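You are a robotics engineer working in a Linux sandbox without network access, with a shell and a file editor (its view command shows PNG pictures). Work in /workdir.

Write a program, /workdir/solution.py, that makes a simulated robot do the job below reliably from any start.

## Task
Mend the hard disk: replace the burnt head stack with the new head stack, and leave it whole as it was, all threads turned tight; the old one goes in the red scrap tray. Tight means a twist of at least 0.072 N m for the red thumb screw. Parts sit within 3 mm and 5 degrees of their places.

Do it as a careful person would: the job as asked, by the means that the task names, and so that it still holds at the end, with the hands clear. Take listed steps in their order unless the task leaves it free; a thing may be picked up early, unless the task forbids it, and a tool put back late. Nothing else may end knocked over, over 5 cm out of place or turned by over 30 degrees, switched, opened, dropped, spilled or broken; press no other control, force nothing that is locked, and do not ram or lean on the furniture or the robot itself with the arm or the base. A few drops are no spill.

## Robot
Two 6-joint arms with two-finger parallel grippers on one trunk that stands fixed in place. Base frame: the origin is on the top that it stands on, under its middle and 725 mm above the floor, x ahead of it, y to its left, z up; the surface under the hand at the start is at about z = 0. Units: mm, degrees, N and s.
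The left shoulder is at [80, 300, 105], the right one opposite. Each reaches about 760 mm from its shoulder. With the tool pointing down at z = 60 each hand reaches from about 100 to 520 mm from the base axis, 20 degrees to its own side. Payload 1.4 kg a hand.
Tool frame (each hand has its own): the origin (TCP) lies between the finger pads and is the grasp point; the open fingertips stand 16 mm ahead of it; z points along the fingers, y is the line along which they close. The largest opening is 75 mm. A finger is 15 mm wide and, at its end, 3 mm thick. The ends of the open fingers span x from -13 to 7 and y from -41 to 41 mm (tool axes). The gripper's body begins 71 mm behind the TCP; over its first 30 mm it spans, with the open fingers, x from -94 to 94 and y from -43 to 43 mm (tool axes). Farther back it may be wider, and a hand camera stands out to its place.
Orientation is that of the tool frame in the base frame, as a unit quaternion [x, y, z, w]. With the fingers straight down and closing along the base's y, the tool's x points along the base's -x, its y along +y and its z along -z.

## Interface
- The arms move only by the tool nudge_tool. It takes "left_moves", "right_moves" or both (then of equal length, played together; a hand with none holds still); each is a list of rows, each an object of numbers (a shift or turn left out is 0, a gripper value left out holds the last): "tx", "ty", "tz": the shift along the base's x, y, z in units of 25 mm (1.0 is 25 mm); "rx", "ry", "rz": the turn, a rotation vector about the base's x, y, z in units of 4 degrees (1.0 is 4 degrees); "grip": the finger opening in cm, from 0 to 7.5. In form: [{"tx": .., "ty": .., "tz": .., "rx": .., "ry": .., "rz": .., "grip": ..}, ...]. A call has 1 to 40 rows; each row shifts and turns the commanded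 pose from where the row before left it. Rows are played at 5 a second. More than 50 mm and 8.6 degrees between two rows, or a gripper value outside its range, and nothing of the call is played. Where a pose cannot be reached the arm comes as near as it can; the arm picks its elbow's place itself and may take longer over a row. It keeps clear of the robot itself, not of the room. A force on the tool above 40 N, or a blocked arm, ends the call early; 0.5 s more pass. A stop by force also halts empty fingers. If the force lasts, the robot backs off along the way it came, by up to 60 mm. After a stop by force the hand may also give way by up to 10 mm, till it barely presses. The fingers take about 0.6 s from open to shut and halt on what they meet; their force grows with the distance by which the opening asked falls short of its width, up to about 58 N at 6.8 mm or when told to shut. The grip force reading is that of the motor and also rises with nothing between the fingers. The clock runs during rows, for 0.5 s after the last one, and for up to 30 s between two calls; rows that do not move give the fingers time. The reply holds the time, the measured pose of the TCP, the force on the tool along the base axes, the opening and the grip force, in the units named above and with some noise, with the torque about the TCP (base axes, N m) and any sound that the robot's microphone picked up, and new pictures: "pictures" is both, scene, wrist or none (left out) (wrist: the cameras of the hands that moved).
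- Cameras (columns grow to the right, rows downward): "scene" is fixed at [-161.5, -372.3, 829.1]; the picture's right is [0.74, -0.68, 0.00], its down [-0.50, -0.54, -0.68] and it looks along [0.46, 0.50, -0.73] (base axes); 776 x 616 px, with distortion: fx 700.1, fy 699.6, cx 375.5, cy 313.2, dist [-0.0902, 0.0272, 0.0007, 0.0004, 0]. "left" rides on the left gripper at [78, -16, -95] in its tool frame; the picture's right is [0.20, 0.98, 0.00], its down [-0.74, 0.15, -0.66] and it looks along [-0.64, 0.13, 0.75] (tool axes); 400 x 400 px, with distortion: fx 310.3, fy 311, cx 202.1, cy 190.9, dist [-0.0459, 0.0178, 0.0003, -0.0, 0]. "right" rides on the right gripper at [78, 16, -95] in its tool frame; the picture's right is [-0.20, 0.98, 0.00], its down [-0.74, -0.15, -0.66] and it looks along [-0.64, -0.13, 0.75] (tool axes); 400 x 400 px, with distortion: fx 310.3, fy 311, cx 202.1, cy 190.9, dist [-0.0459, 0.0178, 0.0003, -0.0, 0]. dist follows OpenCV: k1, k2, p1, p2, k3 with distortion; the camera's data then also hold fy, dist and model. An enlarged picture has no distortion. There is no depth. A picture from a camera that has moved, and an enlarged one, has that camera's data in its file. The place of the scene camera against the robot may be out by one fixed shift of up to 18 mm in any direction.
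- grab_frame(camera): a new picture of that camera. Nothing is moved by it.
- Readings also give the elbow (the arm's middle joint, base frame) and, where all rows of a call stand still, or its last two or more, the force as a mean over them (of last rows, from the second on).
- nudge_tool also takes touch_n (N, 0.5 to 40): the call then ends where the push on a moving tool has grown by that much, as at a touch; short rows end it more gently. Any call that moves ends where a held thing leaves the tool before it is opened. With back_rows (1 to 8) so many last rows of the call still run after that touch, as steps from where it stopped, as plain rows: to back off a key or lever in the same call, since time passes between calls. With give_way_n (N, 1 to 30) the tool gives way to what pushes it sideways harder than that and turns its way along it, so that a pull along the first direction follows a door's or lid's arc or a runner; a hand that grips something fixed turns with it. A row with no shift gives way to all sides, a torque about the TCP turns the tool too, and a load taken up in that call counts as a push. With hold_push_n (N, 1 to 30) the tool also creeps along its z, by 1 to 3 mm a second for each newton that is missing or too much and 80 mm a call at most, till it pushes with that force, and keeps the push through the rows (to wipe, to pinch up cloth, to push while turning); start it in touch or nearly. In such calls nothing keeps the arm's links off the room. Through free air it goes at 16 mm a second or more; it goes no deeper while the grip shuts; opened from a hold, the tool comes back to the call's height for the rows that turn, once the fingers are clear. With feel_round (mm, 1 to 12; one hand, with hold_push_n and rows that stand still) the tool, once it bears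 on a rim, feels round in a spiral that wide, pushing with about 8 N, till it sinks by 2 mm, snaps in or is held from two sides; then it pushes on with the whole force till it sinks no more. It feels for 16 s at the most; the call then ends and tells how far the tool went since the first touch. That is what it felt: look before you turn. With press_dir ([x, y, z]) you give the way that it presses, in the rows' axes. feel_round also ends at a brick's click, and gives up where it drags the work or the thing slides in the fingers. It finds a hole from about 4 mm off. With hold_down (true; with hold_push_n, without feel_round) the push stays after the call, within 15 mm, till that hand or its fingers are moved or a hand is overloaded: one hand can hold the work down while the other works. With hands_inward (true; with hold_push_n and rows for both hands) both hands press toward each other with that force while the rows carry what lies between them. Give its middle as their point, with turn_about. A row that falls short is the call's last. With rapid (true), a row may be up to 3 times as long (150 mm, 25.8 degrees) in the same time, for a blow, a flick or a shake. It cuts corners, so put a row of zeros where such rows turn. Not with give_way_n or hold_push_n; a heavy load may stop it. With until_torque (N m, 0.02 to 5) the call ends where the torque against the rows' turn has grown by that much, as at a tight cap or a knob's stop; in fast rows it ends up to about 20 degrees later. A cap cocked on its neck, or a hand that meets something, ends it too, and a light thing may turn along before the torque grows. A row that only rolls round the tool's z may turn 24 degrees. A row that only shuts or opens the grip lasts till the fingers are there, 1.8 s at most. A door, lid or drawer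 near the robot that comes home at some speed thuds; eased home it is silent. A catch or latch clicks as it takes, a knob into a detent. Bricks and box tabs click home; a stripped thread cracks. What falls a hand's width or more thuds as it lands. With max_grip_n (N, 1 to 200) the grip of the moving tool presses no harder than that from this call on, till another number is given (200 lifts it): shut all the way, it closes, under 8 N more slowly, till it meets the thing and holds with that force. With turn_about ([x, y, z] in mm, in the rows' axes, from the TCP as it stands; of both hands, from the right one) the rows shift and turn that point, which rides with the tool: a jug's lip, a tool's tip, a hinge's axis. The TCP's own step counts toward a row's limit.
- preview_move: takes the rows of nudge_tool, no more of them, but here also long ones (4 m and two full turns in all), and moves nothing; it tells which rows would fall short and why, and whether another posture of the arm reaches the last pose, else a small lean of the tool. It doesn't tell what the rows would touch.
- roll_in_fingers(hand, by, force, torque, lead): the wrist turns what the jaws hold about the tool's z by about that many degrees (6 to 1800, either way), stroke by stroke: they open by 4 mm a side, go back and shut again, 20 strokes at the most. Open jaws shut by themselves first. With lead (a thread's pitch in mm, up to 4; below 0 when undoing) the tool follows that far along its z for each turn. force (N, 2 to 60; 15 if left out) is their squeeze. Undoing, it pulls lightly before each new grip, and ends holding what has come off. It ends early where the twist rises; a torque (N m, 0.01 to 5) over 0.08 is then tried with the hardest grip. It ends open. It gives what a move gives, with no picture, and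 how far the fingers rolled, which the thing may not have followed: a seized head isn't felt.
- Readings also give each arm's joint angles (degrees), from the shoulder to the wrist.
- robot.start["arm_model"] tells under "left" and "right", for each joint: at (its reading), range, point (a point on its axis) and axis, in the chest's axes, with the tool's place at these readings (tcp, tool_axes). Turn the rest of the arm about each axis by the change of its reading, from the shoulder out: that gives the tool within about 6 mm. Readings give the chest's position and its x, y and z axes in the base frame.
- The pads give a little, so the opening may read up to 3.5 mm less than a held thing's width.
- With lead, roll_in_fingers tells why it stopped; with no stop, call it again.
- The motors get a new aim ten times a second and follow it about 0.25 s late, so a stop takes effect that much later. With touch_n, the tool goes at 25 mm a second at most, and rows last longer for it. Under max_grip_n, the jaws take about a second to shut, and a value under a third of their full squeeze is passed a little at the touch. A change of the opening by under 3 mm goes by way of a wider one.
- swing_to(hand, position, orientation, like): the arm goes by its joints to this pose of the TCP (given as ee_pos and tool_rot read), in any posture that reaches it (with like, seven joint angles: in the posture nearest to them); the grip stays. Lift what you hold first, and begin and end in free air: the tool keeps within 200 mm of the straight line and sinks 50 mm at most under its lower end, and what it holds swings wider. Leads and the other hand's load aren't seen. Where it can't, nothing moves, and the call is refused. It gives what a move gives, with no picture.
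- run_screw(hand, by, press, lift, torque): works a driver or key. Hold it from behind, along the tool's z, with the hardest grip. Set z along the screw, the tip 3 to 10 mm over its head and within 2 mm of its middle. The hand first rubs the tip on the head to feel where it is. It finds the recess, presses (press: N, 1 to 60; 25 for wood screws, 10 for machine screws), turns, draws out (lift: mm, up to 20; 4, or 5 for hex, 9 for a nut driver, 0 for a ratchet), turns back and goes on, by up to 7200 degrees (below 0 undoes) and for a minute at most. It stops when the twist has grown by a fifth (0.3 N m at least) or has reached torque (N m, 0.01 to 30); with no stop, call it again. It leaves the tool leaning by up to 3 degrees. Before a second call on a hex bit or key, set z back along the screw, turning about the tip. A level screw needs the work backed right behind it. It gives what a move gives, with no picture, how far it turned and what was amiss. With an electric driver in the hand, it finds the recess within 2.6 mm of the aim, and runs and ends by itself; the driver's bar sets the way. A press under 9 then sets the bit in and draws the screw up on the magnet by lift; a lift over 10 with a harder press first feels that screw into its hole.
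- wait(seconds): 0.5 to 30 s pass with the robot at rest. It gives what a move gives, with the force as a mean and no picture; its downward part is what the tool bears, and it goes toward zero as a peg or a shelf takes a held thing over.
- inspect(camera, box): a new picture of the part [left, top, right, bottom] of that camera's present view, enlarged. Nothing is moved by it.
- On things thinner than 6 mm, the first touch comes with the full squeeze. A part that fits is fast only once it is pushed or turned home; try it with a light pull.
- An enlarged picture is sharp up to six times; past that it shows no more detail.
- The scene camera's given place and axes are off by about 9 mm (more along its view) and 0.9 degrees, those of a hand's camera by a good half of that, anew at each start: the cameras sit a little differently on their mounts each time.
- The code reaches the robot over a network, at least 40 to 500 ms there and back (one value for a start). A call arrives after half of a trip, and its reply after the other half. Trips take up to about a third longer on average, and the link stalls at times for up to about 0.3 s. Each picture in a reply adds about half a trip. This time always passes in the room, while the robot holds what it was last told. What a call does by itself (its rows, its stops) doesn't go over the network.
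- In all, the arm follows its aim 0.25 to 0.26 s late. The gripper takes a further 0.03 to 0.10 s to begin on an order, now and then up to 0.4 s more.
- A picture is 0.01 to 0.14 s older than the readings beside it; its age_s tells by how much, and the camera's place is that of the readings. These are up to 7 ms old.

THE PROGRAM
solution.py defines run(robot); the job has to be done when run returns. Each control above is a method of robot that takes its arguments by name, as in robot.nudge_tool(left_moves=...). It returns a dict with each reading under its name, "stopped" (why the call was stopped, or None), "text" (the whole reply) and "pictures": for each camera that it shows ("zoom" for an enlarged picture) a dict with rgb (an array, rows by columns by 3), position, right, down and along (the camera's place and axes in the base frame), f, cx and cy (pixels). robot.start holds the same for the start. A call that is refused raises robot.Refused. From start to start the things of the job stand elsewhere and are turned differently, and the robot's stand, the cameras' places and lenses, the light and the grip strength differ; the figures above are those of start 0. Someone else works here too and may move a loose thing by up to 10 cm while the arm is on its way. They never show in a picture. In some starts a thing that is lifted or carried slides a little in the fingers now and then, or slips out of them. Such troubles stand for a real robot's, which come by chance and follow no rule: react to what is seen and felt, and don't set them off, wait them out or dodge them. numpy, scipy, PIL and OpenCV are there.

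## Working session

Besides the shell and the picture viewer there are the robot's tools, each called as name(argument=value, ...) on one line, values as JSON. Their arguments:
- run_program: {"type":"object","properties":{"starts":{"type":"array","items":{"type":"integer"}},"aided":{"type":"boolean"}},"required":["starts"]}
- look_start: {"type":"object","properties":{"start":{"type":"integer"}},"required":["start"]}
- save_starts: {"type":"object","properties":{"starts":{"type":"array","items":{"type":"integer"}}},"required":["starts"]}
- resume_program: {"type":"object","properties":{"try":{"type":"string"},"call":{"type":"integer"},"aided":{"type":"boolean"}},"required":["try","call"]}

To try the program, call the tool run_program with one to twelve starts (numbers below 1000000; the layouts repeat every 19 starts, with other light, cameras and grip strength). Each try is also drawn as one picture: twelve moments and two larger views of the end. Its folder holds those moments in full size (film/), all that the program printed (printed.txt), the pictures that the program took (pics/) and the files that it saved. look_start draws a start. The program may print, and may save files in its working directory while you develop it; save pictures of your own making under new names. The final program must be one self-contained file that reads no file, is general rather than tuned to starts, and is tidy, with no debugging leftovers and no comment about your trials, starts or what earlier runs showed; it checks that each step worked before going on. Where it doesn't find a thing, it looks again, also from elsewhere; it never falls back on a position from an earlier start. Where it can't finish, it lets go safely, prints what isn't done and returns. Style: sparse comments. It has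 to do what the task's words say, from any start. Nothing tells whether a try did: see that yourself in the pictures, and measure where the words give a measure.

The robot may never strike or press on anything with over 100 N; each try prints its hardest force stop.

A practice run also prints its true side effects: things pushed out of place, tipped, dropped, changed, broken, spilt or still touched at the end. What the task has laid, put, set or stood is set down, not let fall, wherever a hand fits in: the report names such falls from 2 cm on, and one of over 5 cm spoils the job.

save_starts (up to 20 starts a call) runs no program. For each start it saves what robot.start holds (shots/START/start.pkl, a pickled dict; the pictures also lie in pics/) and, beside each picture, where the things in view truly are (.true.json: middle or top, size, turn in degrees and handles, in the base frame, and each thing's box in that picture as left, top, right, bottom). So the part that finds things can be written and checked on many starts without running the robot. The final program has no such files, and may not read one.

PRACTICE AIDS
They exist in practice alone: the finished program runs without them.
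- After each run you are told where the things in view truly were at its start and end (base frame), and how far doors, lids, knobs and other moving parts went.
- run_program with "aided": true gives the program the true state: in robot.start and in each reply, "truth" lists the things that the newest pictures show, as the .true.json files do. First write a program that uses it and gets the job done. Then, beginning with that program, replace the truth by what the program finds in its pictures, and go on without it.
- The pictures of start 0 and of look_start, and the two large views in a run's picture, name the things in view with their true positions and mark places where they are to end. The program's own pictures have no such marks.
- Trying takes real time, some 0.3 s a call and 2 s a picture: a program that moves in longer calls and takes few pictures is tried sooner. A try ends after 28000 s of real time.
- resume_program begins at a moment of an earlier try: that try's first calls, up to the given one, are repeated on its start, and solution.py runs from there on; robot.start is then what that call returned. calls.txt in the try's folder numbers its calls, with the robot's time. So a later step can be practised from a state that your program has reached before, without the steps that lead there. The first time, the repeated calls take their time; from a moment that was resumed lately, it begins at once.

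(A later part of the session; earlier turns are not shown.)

run_program(starts=[1007,2018,3045,4056,5012,6058,7067,8011,9018,10004])

```text
start 1007: the program ran to its end; ended at 1688 s after 763 calls; force stops 0; side effects: none; picture: runs/029_start1007/film.png
truly, at the start (base frame, mm): new head stack middle [102.0, 44.0, 7.0], turned 82.0 degrees; hard disk cover middle [260.0, 0.0, 32.0], turned -90.0 degrees; red thumb screw middle [194.0, 44.0, 34.0], turned -90.0 degrees; red thumb screw middle [326.0, 43.0, 34.0], turned -90.0 degrees; red thumb screw middle [194.0, -43.0, 34.0], turned -90.0 degrees; red thumb screw middle [326.0, -44.0, 34.0], turned -90.0 degrees; red scrap tray top [395.0, 160.0, 4.0], turned -90.0 degrees; slim laptop drive middle [415.0, -350.0, 23.0], turned -90.0 degrees; drive rest middle [415.0, -350.0, 9.0], turned -90.0 degrees; red scrap tray middle [395.0, 160.0, 12.0], turned -90.0 degrees; yellow shock pad middle [410.0, -445.0, 3.0], turned -96.0 degrees; orange sealing frame middle [252.0, -355.0, 7.0], turned -88.0 degrees; screw holder middle [290.0, 165.0, 6.0], turned -90.0 degrees; head stack stand middle [208.0, 165.0, 12.0], turned -90.0 degrees; bridge board middle [390.0, -520.0, 8.0], turned -85.0 degrees; rugged case shell middle [260.0, -520.0, 23.0], turned -90.0 degrees
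truly, at the end (base frame, mm): hard disk cover middle [260.0, 0.0, 32.0], turned -90.0 degrees; red thumb screw middle [194.0, 44.0, 34.0], turned -50.0 degrees; red thumb screw middle [326.0, 43.0, 34.0], turned -113.0 degrees; red thumb screw middle [194.0, -43.0, 34.0], turned 5.0 degrees; red thumb screw middle [326.0, -44.0, 34.0], turned 20.0 degrees; burnt head stack middle [393.0, 157.0, 11.0], turned -69.0 degrees; red scrap tray top [395.0, 160.0, 4.0], turned -90.0 degrees; rugged case shell middle [260.0, -520.0, 23.0], turned -90.0 degrees; bridge board middle [390.0, -520.0, 8.0], turned -85.0 degrees; yellow shock pad middle [410.0, -445.0, 3.0], turned -96.0 degrees; rugged case lid middle [252.0, -685.0, 6.0], turned -92.0 degrees; orange sealing frame middle [252.0, -355.0, 7.0], turned -88.0 degrees; folded teal t-shirt middle [224.0, 578.0, 29.0], turned -89.0 degrees; slim laptop drive middle [415.0, -350.0, 23.0], turned -90.0 degrees; drive rest middle [415.0, -350.0, 9.0], turned -90.0 degrees; portable drive leaflet middle [584.0, -520.0, 133.0], turned -90.0 degrees
The disk is mended.

start 2018: the program ran to its end; ended at 915 s after 418 calls; force stops 0; side effects: none; picture: runs/029_start2018/film.png
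truly, at the start (base frame, mm): new head stack middle [121.0, 87.0, 7.0], turned -134.0 degrees; hard disk cover middle [310.0, 50.0, 32.0], turned -90.0 degrees; red thumb screw middle [244.0, 94.0, 34.0], turned -90.0 degrees; red thumb screw middle [376.0, 93.0, 34.0], turned -90.0 degrees; red thumb screw middle [244.0, 7.0, 34.0], turned -90.0 degrees; red thumb screw middle [376.0, 6.0, 34.0], turned -90.0 degrees; red scrap tray top [445.0, 210.0, 4.0], turned -90.0 degrees; slim laptop drive middle [465.0, -300.0, 23.0], turned -90.0 degrees; red scrap tray middle [445.0, 210.0, 12.0], turned -90.0 degrees; screw holder middle [340.0, 215.0, 6.0], turned -90.0 degrees; orange sealing frame middle [302.0, -305.0, 7.0], turned -88.0 degrees; yellow shock pad middle [460.0, -395.0, 3.0], turned -96.0 degrees; head stack stand middle [258.0, 215.0, 12.0], turned -90.0 degrees; bridge board middle [440.0, -470.0, 8.0], turned -85.0 degrees; rugged case shell middle [310.0, -470.0, 23.0], turned -90.0 degrees; hard disk body middle [310.0, 50.0, 17.0], turned -90.0 degrees
truly, at the end (base frame, mm): new head stack middle [270.0, 52.0, 22.0], turned -90.0 degrees; hard disk cover middle [305.0, -89.0, 18.0], turned -90.0 degrees; top magnet middle [183.0, 45.0, 5.0], turned -90.0 degrees; red thumb screw middle [339.0, 263.0, 15.0], turned 14.0 degrees; red thumb screw middle [340.0, 168.0, 15.0], turned -5.0 degrees; red thumb screw middle [340.0, 199.0, 15.0], turned 20.0 degrees; red thumb screw middle [338.0, 231.0, 15.0], turned 8.0 degrees; burnt head stack middle [442.0, 208.0, 11.0], turned -69.0 degrees; red scrap tray top [445.0, 210.0, 4.0], turned -90.0 degrees; folded teal t-shirt middle [274.0, 628.0, 29.0], turned -89.0 degrees; rugged case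 shell middle [310.0, -470.0, 23.0], turned -90.0 degrees; folded teal t-shirt middle [281.0, 631.0, 9.0], turned -91.0 degrees; rugged case lid middle [302.0, -635.0, 6.0], turned -92.0 degrees; bridge board middle [440.0, -470.0, 8.0], turned -85.0 degrees; orange sealing frame middle [302.0, -305.0, 7.0], turned -88.0 degrees; slim laptop drive middle [465.0, -300.0, 23.0], turned -90.0 degrees
Trouble in the step 'fit the magnet': no hand can move the magnet to a free spot.
Trouble in the step 'fit the magnet': no hand can move the magnet to a free spot.
Trouble in the step 'fit the magnet': no hand can move the magnet to a free spot.
Not done: fit the magnet; fit the cover; fit and tighten screw 1; fit and tighten screw 2; fit and tighten screw 3; fit and tighten screw 4.

start 3045: the program ran to its end; ended at 1055 s after 425 calls; force stops 0; side effects: none; picture: runs/029_start3045/film.png
truly, at the start (base frame, mm): new head stack middle [118.0, 5.0, 7.0], turned 165.0 degrees; hard disk cover middle [310.0, 50.0, 32.0], turned -90.0 degrees; red thumb screw middle [244.0, 94.0, 34.0], turned -90.0 degrees; red thumb screw middle [376.0, 93.0, 34.0], turned -90.0 degrees; red thumb screw middle [244.0, 7.0, 34.0], turned -90.0 degrees; red thumb screw middle [376.0, 6.0, 34.0], turned -90.0 degrees; red scrap tray top [445.0, 210.0, 4.0], turned -90.0 degrees; slim laptop drive middle [465.0, -300.0, 23.0], turned -90.0 degrees; red scrap tray middle [445.0, 210.0, 12.0], turned -90.0 degrees; screw holder middle [340.0, 215.0, 6.0], turned -90.0 degrees; orange sealing frame middle [302.0, -305.0, 7.0], turned -88.0 degrees; yellow shock pad middle [460.0, -395.0, 3.0], turned -96.0 degrees; head stack stand middle [258.0, 215.0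, 12.0], turned -90.0 degrees; bridge board middle [440.0, -470.0, 8.0], turned -85.0 degrees; rugged case shell middle [310.0, -470.0, 23.0], turned -90.0 degrees; hard disk body middle [310.0, 50.0, 17.0], turned -90.0 degrees
truly, at the end (base frame, mm): new head stack middle [270.0, 52.0, 22.0], turned -91.0 degrees; hard disk cover middle [316.0, -90.0, 18.0], turned -90.0 degrees; top magnet middle [196.0, 44.0, 5.0], turned -90.0 degrees; red thumb screw middle [339.0, 263.0, 15.0], turned 19.0 degrees; red thumb screw middle [340.0, 167.0, 15.0], turned -7.0 degrees; red thumb screw middle [340.0, 199.0, 15.0], turned 23.0 degrees; red thumb screw middle [339.0, 231.0, 15.0], turned 5.0 degrees; burnt head stack middle [444.0, 209.0, 11.0], turned -69.0 degrees; red scrap tray top [445.0, 210.0, 4.0], turned -90.0 degrees; folded teal t-shirt middle [274.0, 628.0, 29.0], turned -89.0 degrees; rugged case shell middle [310.0, -470.0, 23.0], turned -90.0 degrees; folded teal t-shirt middle [281.0, 631.0, 9.0], turned -91.0 degrees; rugged case lid middle [302.0, -635.0, 6.0], turned -92.0 degrees; bridge board middle [440.0, -470.0, 8.0], turned -85.0 degrees; orange sealing frame middle [302.0, -305.0, 7.0], turned -88.0 degrees; slim laptop drive middle [465.0, -300.0, 23.0], turned -90.0 degrees
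Trouble in the step 'fit the magnet': no hand can move the magnet to a free spot.
Trouble in the step 'fit the magnet': no hand can move the magnet to a free spot.
Trouble in the step 'fit the magnet': no hand can move the magnet to a free spot.
Not done: fit the magnet; fit the cover; fit and tighten screw 1; fit and tighten screw 2; fit and tighten screw 3; fit and tighten screw 4.

start 4056: the program ran to its end; ended at 920 s after 413 calls; force stops 0; side effects: none; picture: runs/029_start4056/film.png
truly, at the start (base frame, mm): new head stack middle [307.0, 166.0, 7.0], turned 92.0 degrees; hard disk cover middle [310.0, 50.0, 32.0], turned -90.0 degrees; red thumb screw middle [244.0, 94.0, 34.0], turned -90.0 degrees; red thumb screw middle [376.0, 93.0, 34.0], turned -90.0 degrees; red thumb screw middle [244.0, 7.0, 34.0], turned -90.0 degrees; red thumb screw middle [376.0, 6.0, 34.0], turned -90.0 degrees; red scrap tray top [445.0, 210.0, 4.0], turned -90.0 degrees; slim laptop drive middle [465.0, -300.0, 23.0], turned -90.0 degrees; red scrap tray middle [445.0, 210.0, 12.0], turned -90.0 degrees; screw holder middle [340.0, 215.0, 6.0], turned -90.0 degrees; orange sealing frame middle [302.0, -305.0, 7.0], turned -88.0 degrees; yellow shock pad middle [460.0, -395.0, 3.0], turned -96.0 degrees; head stack stand middle [258.0, 215.0, 12.0], turned -90.0 degrees; bridge board middle [440.0, -470.0, 8.0], turned -85.0 degrees; rugged case shell middle [310.0, -470.0, 23.0], turned -90.0 degrees; hard disk body middle [310.0, 50.0, 17.0], turned -90.0 degrees
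truly, at the end (base frame, mm): new head stack middle [270.0, 52.0, 22.0], turned -90.0 degrees; hard disk cover middle [360.0, -108.0, 18.0], turned -90.0 degrees; top magnet middle [195.0, 43.0, 5.0], turned -90.0 degrees; red thumb screw middle [340.0, 263.0, 15.0], turned 26.0 degrees; red thumb screw middle [340.0, 166.0, 15.0], turned -11.0 degrees; red thumb screw middle [340.0, 199.0, 15.0], turned 25.0 degrees; red thumb screw middle [339.0, 232.0, 15.0], turned 0.0 degrees; burnt head stack middle [446.0, 205.0, 11.0], turned -69.0 degrees; red scrap tray top [445.0, 210.0, 4.0], turned -90.0 degrees; rugged case shell middle [310.0, -470.0, 23.0], turned -90.0 degrees; folded teal t-shirt middle [274.0, 628.0, 29.0], turned -89.0 degrees; folded teal t-shirt middle [281.0, 631.0, 9.0], turned -91.0 degrees; rugged case lid middle [302.0, -635.0, 6.0], turned -92.0 degrees; bridge board middle [440.0, -470.0, 8.0], turned -85.0 degrees; orange sealing frame middle [302.0, -305.0, 7.0], turned -88.0 degrees; slim laptop drive middle [465.0, -300.0, 23.0], turned -90.0 degrees
Trouble in the step 'take off the cover': stopped in row 12 (left hand): the held thing left the tool; the commanded pose is now the measured one.
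Trouble in the step 'fit the magnet': no hand can move the magnet to a free spot.
Trouble in the step 'fit the magnet': no hand can move the magnet to a free spot.
Trouble in the step 'fit the magnet': no hand can move the magnet to a free spot.
Not done: fit the magnet; fit the cover; fit and tighten screw 1; fit and tighten screw 2; fit and tighten screw 3; fit and tighten screw 4.

start 5012: the program ran to its end; ended at 1732 s after 736 calls; force stops 0; side effects: none; picture: runs/029_start5012/film.png
truly, at the start (base frame, mm): new head stack middle [320.0, -153.0, 7.0], turned 75.0 degrees; hard disk cover middle [260.0, 0.0, 32.0], turned -90.0 degrees; red thumb screw middle [194.0, 44.0, 34.0], turned -90.0 degrees; red thumb screw middle [326.0, 43.0, 34.0], turned -90.0 degrees; red thumb screw middle [194.0, -43.0, 34.0], turned -90.0 degrees; red thumb screw middle [326.0, -44.0, 34.0], turned -90.0 degrees; slim laptop drive middle [415.0, -350.0, 23.0], turned -90.0 degrees; drive rest middle [415.0, -350.0, 9.0], turned -90.0 degrees; red scrap tray middle [395.0, 160.0, 12.0], turned -90.0 degrees; yellow shock pad middle [410.0, -445.0, 3.0], turned -96.0 degrees; orange sealing frame middle [252.0, -355.0, 7.0], turned -88.0 degrees; head stack stand middle [208.0, 165.0, 12.0], turned -90.0 degrees; bridge board middle [390.0, -520.0, 8.0], turned -85.0 degrees; rugged case shell middle [260.0, -520.0, 23.0], turned -90.0 degrees; portable drive leaflet middle [584.0, -520.0, 133.0], turned -90.0 degrees; hard disk leaflet middle [577.0, -9.0, 133.0], turned -93.0 degrees
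truly, at the end (base frame, mm): hard disk cover middle [260.0, 0.0, 32.0], turned -90.0 degrees; red thumb screw middle [194.0, 44.0, 34.0], turned -53.0 degrees; red thumb screw middle [326.0, 43.0, 34.0], turned -90.0 degrees; red thumb screw middle [194.0, -43.0, 34.0], turned 8.0 degrees; red thumb screw middle [326.0, -44.0, 34.0], turned 4.0 degrees; burnt head stack middle [396.0, 156.0, 11.0], turned -69.0 degrees; red scrap tray top [395.0, 160.0, 4.0], turned -90.0 degrees; rugged case shell middle [260.0, -520.0, 23.0], turned -90.0 degrees; bridge board middle [390.0, -520.0, 8.0], turned -85.0 degrees; yellow shock pad middle [410.0, -445.0, 3.0], turned -96.0 degrees; rugged case lid middle [252.0, -685.0, 6.0], turned -92.0 degrees; orange sealing frame middle [252.0, -355.0, 7.0], turned -88.0 degrees; slim laptop drive middle [415.0, -350.0, 23.0], turned -90.0 degrees; drive rest middle [415.0, -350.0, 9.0], turned -90.0 degrees; portable drive leaflet middle [584.0, -520.0, 133.0], turned -90.0 degrees
Trouble in the step 'fit and tighten screw 1': stopped in row 14 (left hand): the held thing left the tool; the commanded pose is now the measured one.
The disk is mended.

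start 6058: the program ran to its end; ended at 943 s after 404 calls; force stops 0; side effects: none; picture: runs/029_start6058/film.png
truly, at the start (base frame, mm): new head stack middle [125.0, 29.0, 7.0], turned -30.0 degrees; hard disk cover middle [310.0, 50.0, 32.0], turned -90.0 degrees; red thumb screw middle [244.0, 94.0, 34.0], turned -90.0 degrees; red thumb screw middle [376.0, 93.0, 34.0], turned -90.0 degrees; red thumb screw middle [244.0, 7.0, 34.0], turned -90.0 degrees; red thumb screw middle [376.0, 6.0, 34.0], turned -90.0 degrees; red scrap tray top [445.0, 210.0, 4.0], turned -90.0 degrees; slim laptop drive middle [465.0, -300.0, 23.0], turned -90.0 degrees; red scrap tray middle [445.0, 210.0, 12.0], turned -90.0 degrees; screw holder middle [340.0, 215.0, 6.0], turned -90.0 degrees; orange sealing frame middle [302.0, -305.0, 7.0], turned -88.0 degrees; yellow shock pad middle [460.0, -395.0, 3.0], turned -96.0 degrees; head stack stand middle [258.0, 215.0, 12.0], turned -90.0 degrees; bridge board middle [440.0, -470.0, 8.0], turned -85.0 degrees; rugged case shell middle [310.0, -470.0, 23.0], turned -90.0 degrees; hard disk body middle [310.0, 50.0, 17.0], turned -90.0 degrees
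truly, at the end (base frame, mm): new head stack middle [270.0, 52.0, 22.0], turned -91.0 degrees; hard disk cover middle [312.0, -92.0, 18.0], turned -90.0 degrees; top magnet middle [191.0, 42.0, 5.0], turned -90.0 degrees; red thumb screw middle [340.0, 167.0, 15.0], turned -9.0 degrees; red thumb screw middle [339.0, 264.0, 15.0], turned 4.0 degrees; red thumb screw middle [339.0, 232.0, 15.0], turned 13.0 degrees; red thumb screw middle [340.0, 199.0, 15.0], turned 2.0 degrees; burnt head stack middle [441.0, 209.0, 11.0], turned -69.0 degrees; red scrap tray top [445.0, 210.0, 4.0], turned -90.0 degrees; rugged case shell middle [310.0, -470.0, 23.0], turned -90.0 degrees; folded teal t-shirt middle [274.0, 628.0, 29.0], turned -89.0 degrees; folded teal t-shirt middle [281.0, 631.0, 9.0], turned -91.0 degrees; rugged case lid middle [302.0, -635.0, 6.0], turned -92.0 degrees; bridge board middle [440.0, -470.0, 8.0], turned -85.0 degrees; yellow shock pad middle [460.0, -395.0, 3.0], turned -96.0 degrees; orange sealing frame middle [302.0, -305.0, 7.0], turned -88.0 degrees
Trouble in the step 'fit the magnet': no hand can move the magnet to a free spot.
Trouble in the step 'fit the magnet': no hand can move the magnet to a free spot.
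Trouble in the step 'fit the magnet': no hand can move the magnet to a free spot.
Not done: fit the magnet; fit the cover; fit and tighten screw 1; fit and tighten screw 2; fit and tighten screw 3; fit and tighten screw 4.

start 7067: the program ran to its end; ended at 1696 s after 745 calls; force stops 0; side effects: none; picture: runs/029_start7067/film.png
truly, at the start (base frame, mm): new head stack middle [115.0, 84.0, 7.0], turned 45.0 degrees; hard disk cover middle [260.0, 100.0, 32.0], turned -90.0 degrees; red thumb screw middle [194.0, 144.0, 34.0], turned -90.0 degrees; red thumb screw middle [326.0, 143.0, 34.0], turned -90.0 degrees; red thumb screw middle [194.0, 57.0, 34.0], turned -90.0 degrees; red thumb screw middle [326.0, 56.0, 34.0], turned -90.0 degrees; red scrap tray top [395.0, 260.0, 4.0], turned -90.0 degrees; slim laptop drive middle [415.0, -250.0, 23.0], turned -90.0 degrees; red scrap tray middle [395.0, 260.0, 12.0], turned -90.0 degrees; yellow shock pad middle [410.0, -345.0, 3.0], turned -96.0 degrees; screw holder middle [290.0, 265.0, 6.0], turned -90.0 degrees; bridge board middle [390.0, -420.0, 8.0], turned -85.0 degrees; orange sealing frame middle [252.0, -255.0, 7.0], turned -88.0 degrees; rugged case shell middle [260.0, -420.0, 23.0], turned -90.0 degrees; head stack stand middle [208.0, 265.0, 12.0], turned -90.0 degrees; portable drive leaflet middle [584.0, -420.0, 133.0], turned -90.0 degrees
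truly, at the end (base frame, mm): hard disk cover middle [261.0, 100.0, 32.0], turned -90.0 degrees; red thumb screw middle [194.0, 144.0, 34.0], turned -52.0 degrees; red thumb screw middle [326.0, 143.0, 34.0], turned -109.0 degrees; red thumb screw middle [194.0, 57.0, 34.0], turned -23.0 degrees; red thumb screw middle [326.0, 56.0, 34.0], turned 1.0 degrees; burnt head stack middle [395.0, 255.0, 11.0], turned -69.0 degrees; red scrap tray top [395.0, 260.0, 4.0], turned -90.0 degrees; rugged case lid middle [252.0, -585.0, 6.0], turned -92.0 degrees; rugged case shell middle [260.0, -420.0, 23.0], turned -90.0 degrees; folded teal t-shirt middle [224.0, 678.0, 29.0], turned -89.0 degrees; bridge board middle [390.0, -420.0, 8.0], turned -85.0 degrees; folded teal t-shirt middle [231.0, 681.0, 9.0], turned -91.0 degrees; yellow shock pad middle [410.0, -345.0, 3.0], turned -96.0 degrees; screw holder middle [286.0, 265.0, 6.0], turned -90.0 degrees; portable drive leaflet middle [584.0, -420.0, 133.0], turned -90.0 degrees; head stack stand middle [208.0, 265.0, 12.0], turned -90.0 degrees
The disk is mended.

start 8011: the program ran to its end; ended at 1037 s after 443 calls; force stops 0; side effects: none; picture: runs/029_start8011/film.png
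truly, at the start (base frame, mm): new head stack middle [345.0, -75.0, 7.0], turned 109.0 degrees; hard disk cover middle [260.0, 50.0, 32.0], turned -90.0 degrees; red thumb screw middle [194.0, 94.0, 34.0], turned -90.0 degrees; red thumb screw middle [326.0, 93.0, 34.0], turned -90.0 degrees; red thumb screw middle [194.0, 7.0, 34.0], turned -90.0 degrees; red thumb screw middle [326.0, 6.0, 34.0], turned -90.0 degrees; red scrap tray top [395.0, 210.0, 4.0], turned -90.0 degrees; slim laptop drive middle [415.0, -300.0, 23.0], turned -90.0 degrees; drive rest middle [415.0, -300.0, 9.0], turned -90.0 degrees; red scrap tray middle [395.0, 210.0, 12.0], turned -90.0 degrees; yellow shock pad middle [410.0, -395.0, 3.0], turned -96.0 degrees; screw holder middle [290.0, 215.0, 6.0], turned -90.0 degrees; orange sealing frame middle [252.0, -305.0, 7.0], turned -88.0 degrees; bridge board middle [390.0, -470.0, 8.0], turned -85.0 degrees; head stack stand middle [208.0, 215.0, 12.0], turned -90.0 degrees; rugged case shell middle [260.0, -470.0, 23.0], turned -90.0 degrees
truly, at the end (base frame, mm): new head stack middle [220.0, 52.0, 22.0], turned -91.0 degrees; hard disk cover middle [267.0, -93.0, 18.0], turned -90.0 degrees; top magnet middle [133.0, 57.0, 5.0], turned -90.0 degrees; red thumb screw middle [286.0, 166.0, 15.0], turned 4.0 degrees; red thumb screw middle [288.0, 261.0, 15.0], turned 13.0 degrees; red thumb screw middle [288.0, 229.0, 15.0], turned 32.0 degrees; red thumb screw middle [287.0, 198.0, 15.0], turned 0.0 degrees; burnt head stack middle [398.0, 206.0, 11.0], turned -69.0 degrees; red scrap tray top [395.0, 210.0, 4.0], turned -90.0 degrees; rugged case shell middle [260.0, -470.0, 23.0], turned -90.0 degrees; bridge board middle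 [390.0, -470.0, 8.0], turned -85.0 degrees; rugged case lid middle [252.0, -635.0, 6.0], turned -92.0 degrees; yellow shock pad middle [410.0, -395.0, 3.0], turned -96.0 degrees; folded teal t-shirt middle [224.0, 628.0, 29.0], turned -89.0 degrees; orange sealing frame middle [252.0, -305.0, 7.0], turned -88.0 degrees; portable drive leaflet middle [584.0, -470.0, 133.0], turned -90.0 degrees
Trouble in the step 'fit the magnet': no hand can move the magnet to a free spot.
Trouble in the step 'fit the magnet': no hand can move the magnet to a free spot.
Trouble in the step 'fit the magnet': no hand can move the magnet to a free spot.
Not done: fit the magnet; fit the cover; fit and tighten screw 1; fit and tighten screw 2; fit and tighten screw 3; fit and tighten screw 4.

start 9018: the program ran to its end; ended at 1806 s after 860 calls; force stops 0; side effects: none; picture: runs/029_start9018/film.png
truly, at the start (base frame, mm): hard disk cover middle [260.0, 50.0, 32.0], turned -90.0 degrees; red thumb screw middle [194.0, 94.0, 34.0], turned -90.0 degrees; red thumb screw middle [326.0, 93.0, 34.0], turned -90.0 degrees; red thumb screw middle [194.0, 7.0, 34.0], turned -90.0 degrees; red thumb screw middle [326.0, 6.0, 34.0], turned -90.0 degrees; red scrap tray top [395.0, 210.0, 4.0], turned -90.0 degrees; slim laptop drive middle [415.0, -300.0, 23.0], turned -90.0 degrees; red scrap tray middle [395.0, 210.0, 12.0], turned -90.0 degrees; yellow shock pad middle [410.0, -395.0, 3.0], turned -96.0 degrees; screw holder middle [290.0, 215.0, 6.0], turned -90.0 degrees; orange sealing frame middle [252.0, -305.0, 7.0], turned -88.0 degrees; bridge board middle [390.0, -470.0, 8.0], turned -85.0 degrees; head stack stand middle [208.0, 215.0,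 12.0], turned -90.0 degrees; rugged case shell middle [260.0, -470.0, 23.0], turned -90.0 degrees; portable drive leaflet middle [584.0, -470.0, 133.0], turned -90.0 degrees; hard disk body middle [260.0, 50.0, 17.0], turned -90.0 degrees
truly, at the end (base frame, mm): hard disk cover middle [260.0, 50.0, 32.0], turned -90.0 degrees; red thumb screw middle [194.0, 94.0, 34.0], turned -68.0 degrees; red thumb screw middle [326.0, 93.0, 34.0], turned -87.0 degrees; red thumb screw middle [194.0, 7.0, 34.0], turned 5.0 degrees; red thumb screw middle [326.0, 6.0, 34.0], turned 1.0 degrees; burnt head stack middle [403.0, 213.0, 11.0], turned 111.0 degrees; red scrap tray top [395.0, 210.0, 4.0], turned -90.0 degrees; rugged case lid middle [252.0, -635.0, 6.0], turned -92.0 degrees; folded teal t-shirt middle [224.0, 628.0, 29.0], turned -89.0 degrees; folded teal t-shirt middle [231.0, 631.0, 9.0], turned -91.0 degrees; rugged case shell middle [260.0, -470.0, 23.0], turned -90.0 degrees; screw holder middle [287.0, 213.0, 6.0], turned -91.0 degrees; yellow shock pad middle [410.0, -395.0, 3.0], turned -96.0 degrees; orange sealing frame middle [252.0, -305.0, 7.0], turned -88.0 degrees; head stack stand middle [208.0, 215.0, 12.0], turned -90.0 degrees; red scrap tray middle [395.0, 210.0, 12.0], turned -90.0 degrees
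Trouble in the step 'fit the magnet': the magnet is not seen where it was.
The disk is mended.

start 10004: the program ran to its end; ended at 1494 s after 619 calls; force stops 0; side effects: none; picture: runs/029_start10004/film.png
truly, at the start (base frame, mm): new head stack middle [412.0, -51.0, 7.0], turned -128.0 degrees; hard disk cover middle [260.0, 0.0, 32.0], turned -90.0 degrees; red thumb screw middle [194.0, 44.0, 34.0], turned -90.0 degrees; red thumb screw middle [326.0, 43.0, 34.0], turned -90.0 degrees; red thumb screw middle [194.0, -43.0, 34.0], turned -90.0 degrees; red thumb screw middle [326.0, -44.0, 34.0], turned -90.0 degrees; red scrap tray top [395.0, 160.0, 4.0], turned -90.0 degrees; slim laptop drive middle [415.0, -350.0, 23.0], turned -90.0 degrees; drive rest middle [415.0, -350.0, 9.0], turned -90.0 degrees; red scrap tray middle [395.0, 160.0, 12.0], turned -90.0 degrees; yellow shock pad middle [410.0, -445.0, 3.0], turned -96.0 degrees; orange sealing frame middle [252.0, -355.0, 7.0], turned -88.0 degrees; screw holder middle [290.0, 165.0, 6.0], turned -90.0 degrees; head stack stand middle [208.0, 165.0, 12.0], turned -90.0 degrees; bridge board middle [390.0, -520.0, 8.0], turned -85.0 degrees; hard disk leaflet middle [570.0, -62.0, 133.0], turned -89.0 degrees
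truly, at the end (base frame, mm): hard disk cover middle [260.0, 0.0, 32.0], turned -90.0 degrees; red thumb screw middle [194.0, 43.0, 34.0], turned -50.0 degrees; red thumb screw middle [289.0, 212.0, 15.0], turned -1.0 degrees; red thumb screw middle [289.0, 180.0, 15.0], turned 23.0 degrees; red thumb screw middle [326.0, -43.0, 34.0], turned 34.0 degrees; burnt head stack middle [394.0, 155.0, 11.0], turned -69.0 degrees; red scrap tray top [395.0, 160.0, 4.0], turned -90.0 degrees; rugged case shell middle [260.0, -520.0, 23.0], turned -90.0 degrees; bridge board middle [390.0, -520.0, 8.0], turned -85.0 degrees; yellow shock pad middle [410.0, -445.0, 3.0], turned -96.0 degrees; rugged case lid middle [252.0, -685.0, 6.0], turned -92.0 degrees; orange sealing frame middle [252.0, -355.0, 7.0], turned -88.0 degrees; folded teal t-shirt middle [224.0, 578.0, 29.0], turned -89.0 degrees; slim laptop drive middle [415.0, -350.0, 23.0], turned -90.0 degrees; drive rest middle [415.0, -350.0, 9.0], turned -90.0 degrees; portable drive leaflet middle [584.0, -520.0, 133.0], turned -90.0 degrees
Trouble in the step 'fit and tighten screw 2': stopped in row 12 (left hand): the held thing left the tool; the commanded pose is now the measured one.
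Trouble in the step 'fit and tighten screw 2': stopped in row 11 (left hand): the held thing left the tool; the commanded pose is now the measured one.
Trouble in the step 'fit and tighten screw 2': stopped in row 11 (left hand): the held thing left the tool; the commanded pose is now the measured one.
Not done: fit and tighten screw 2; fit and tighten screw 3; fit and tighten screw 4.
```

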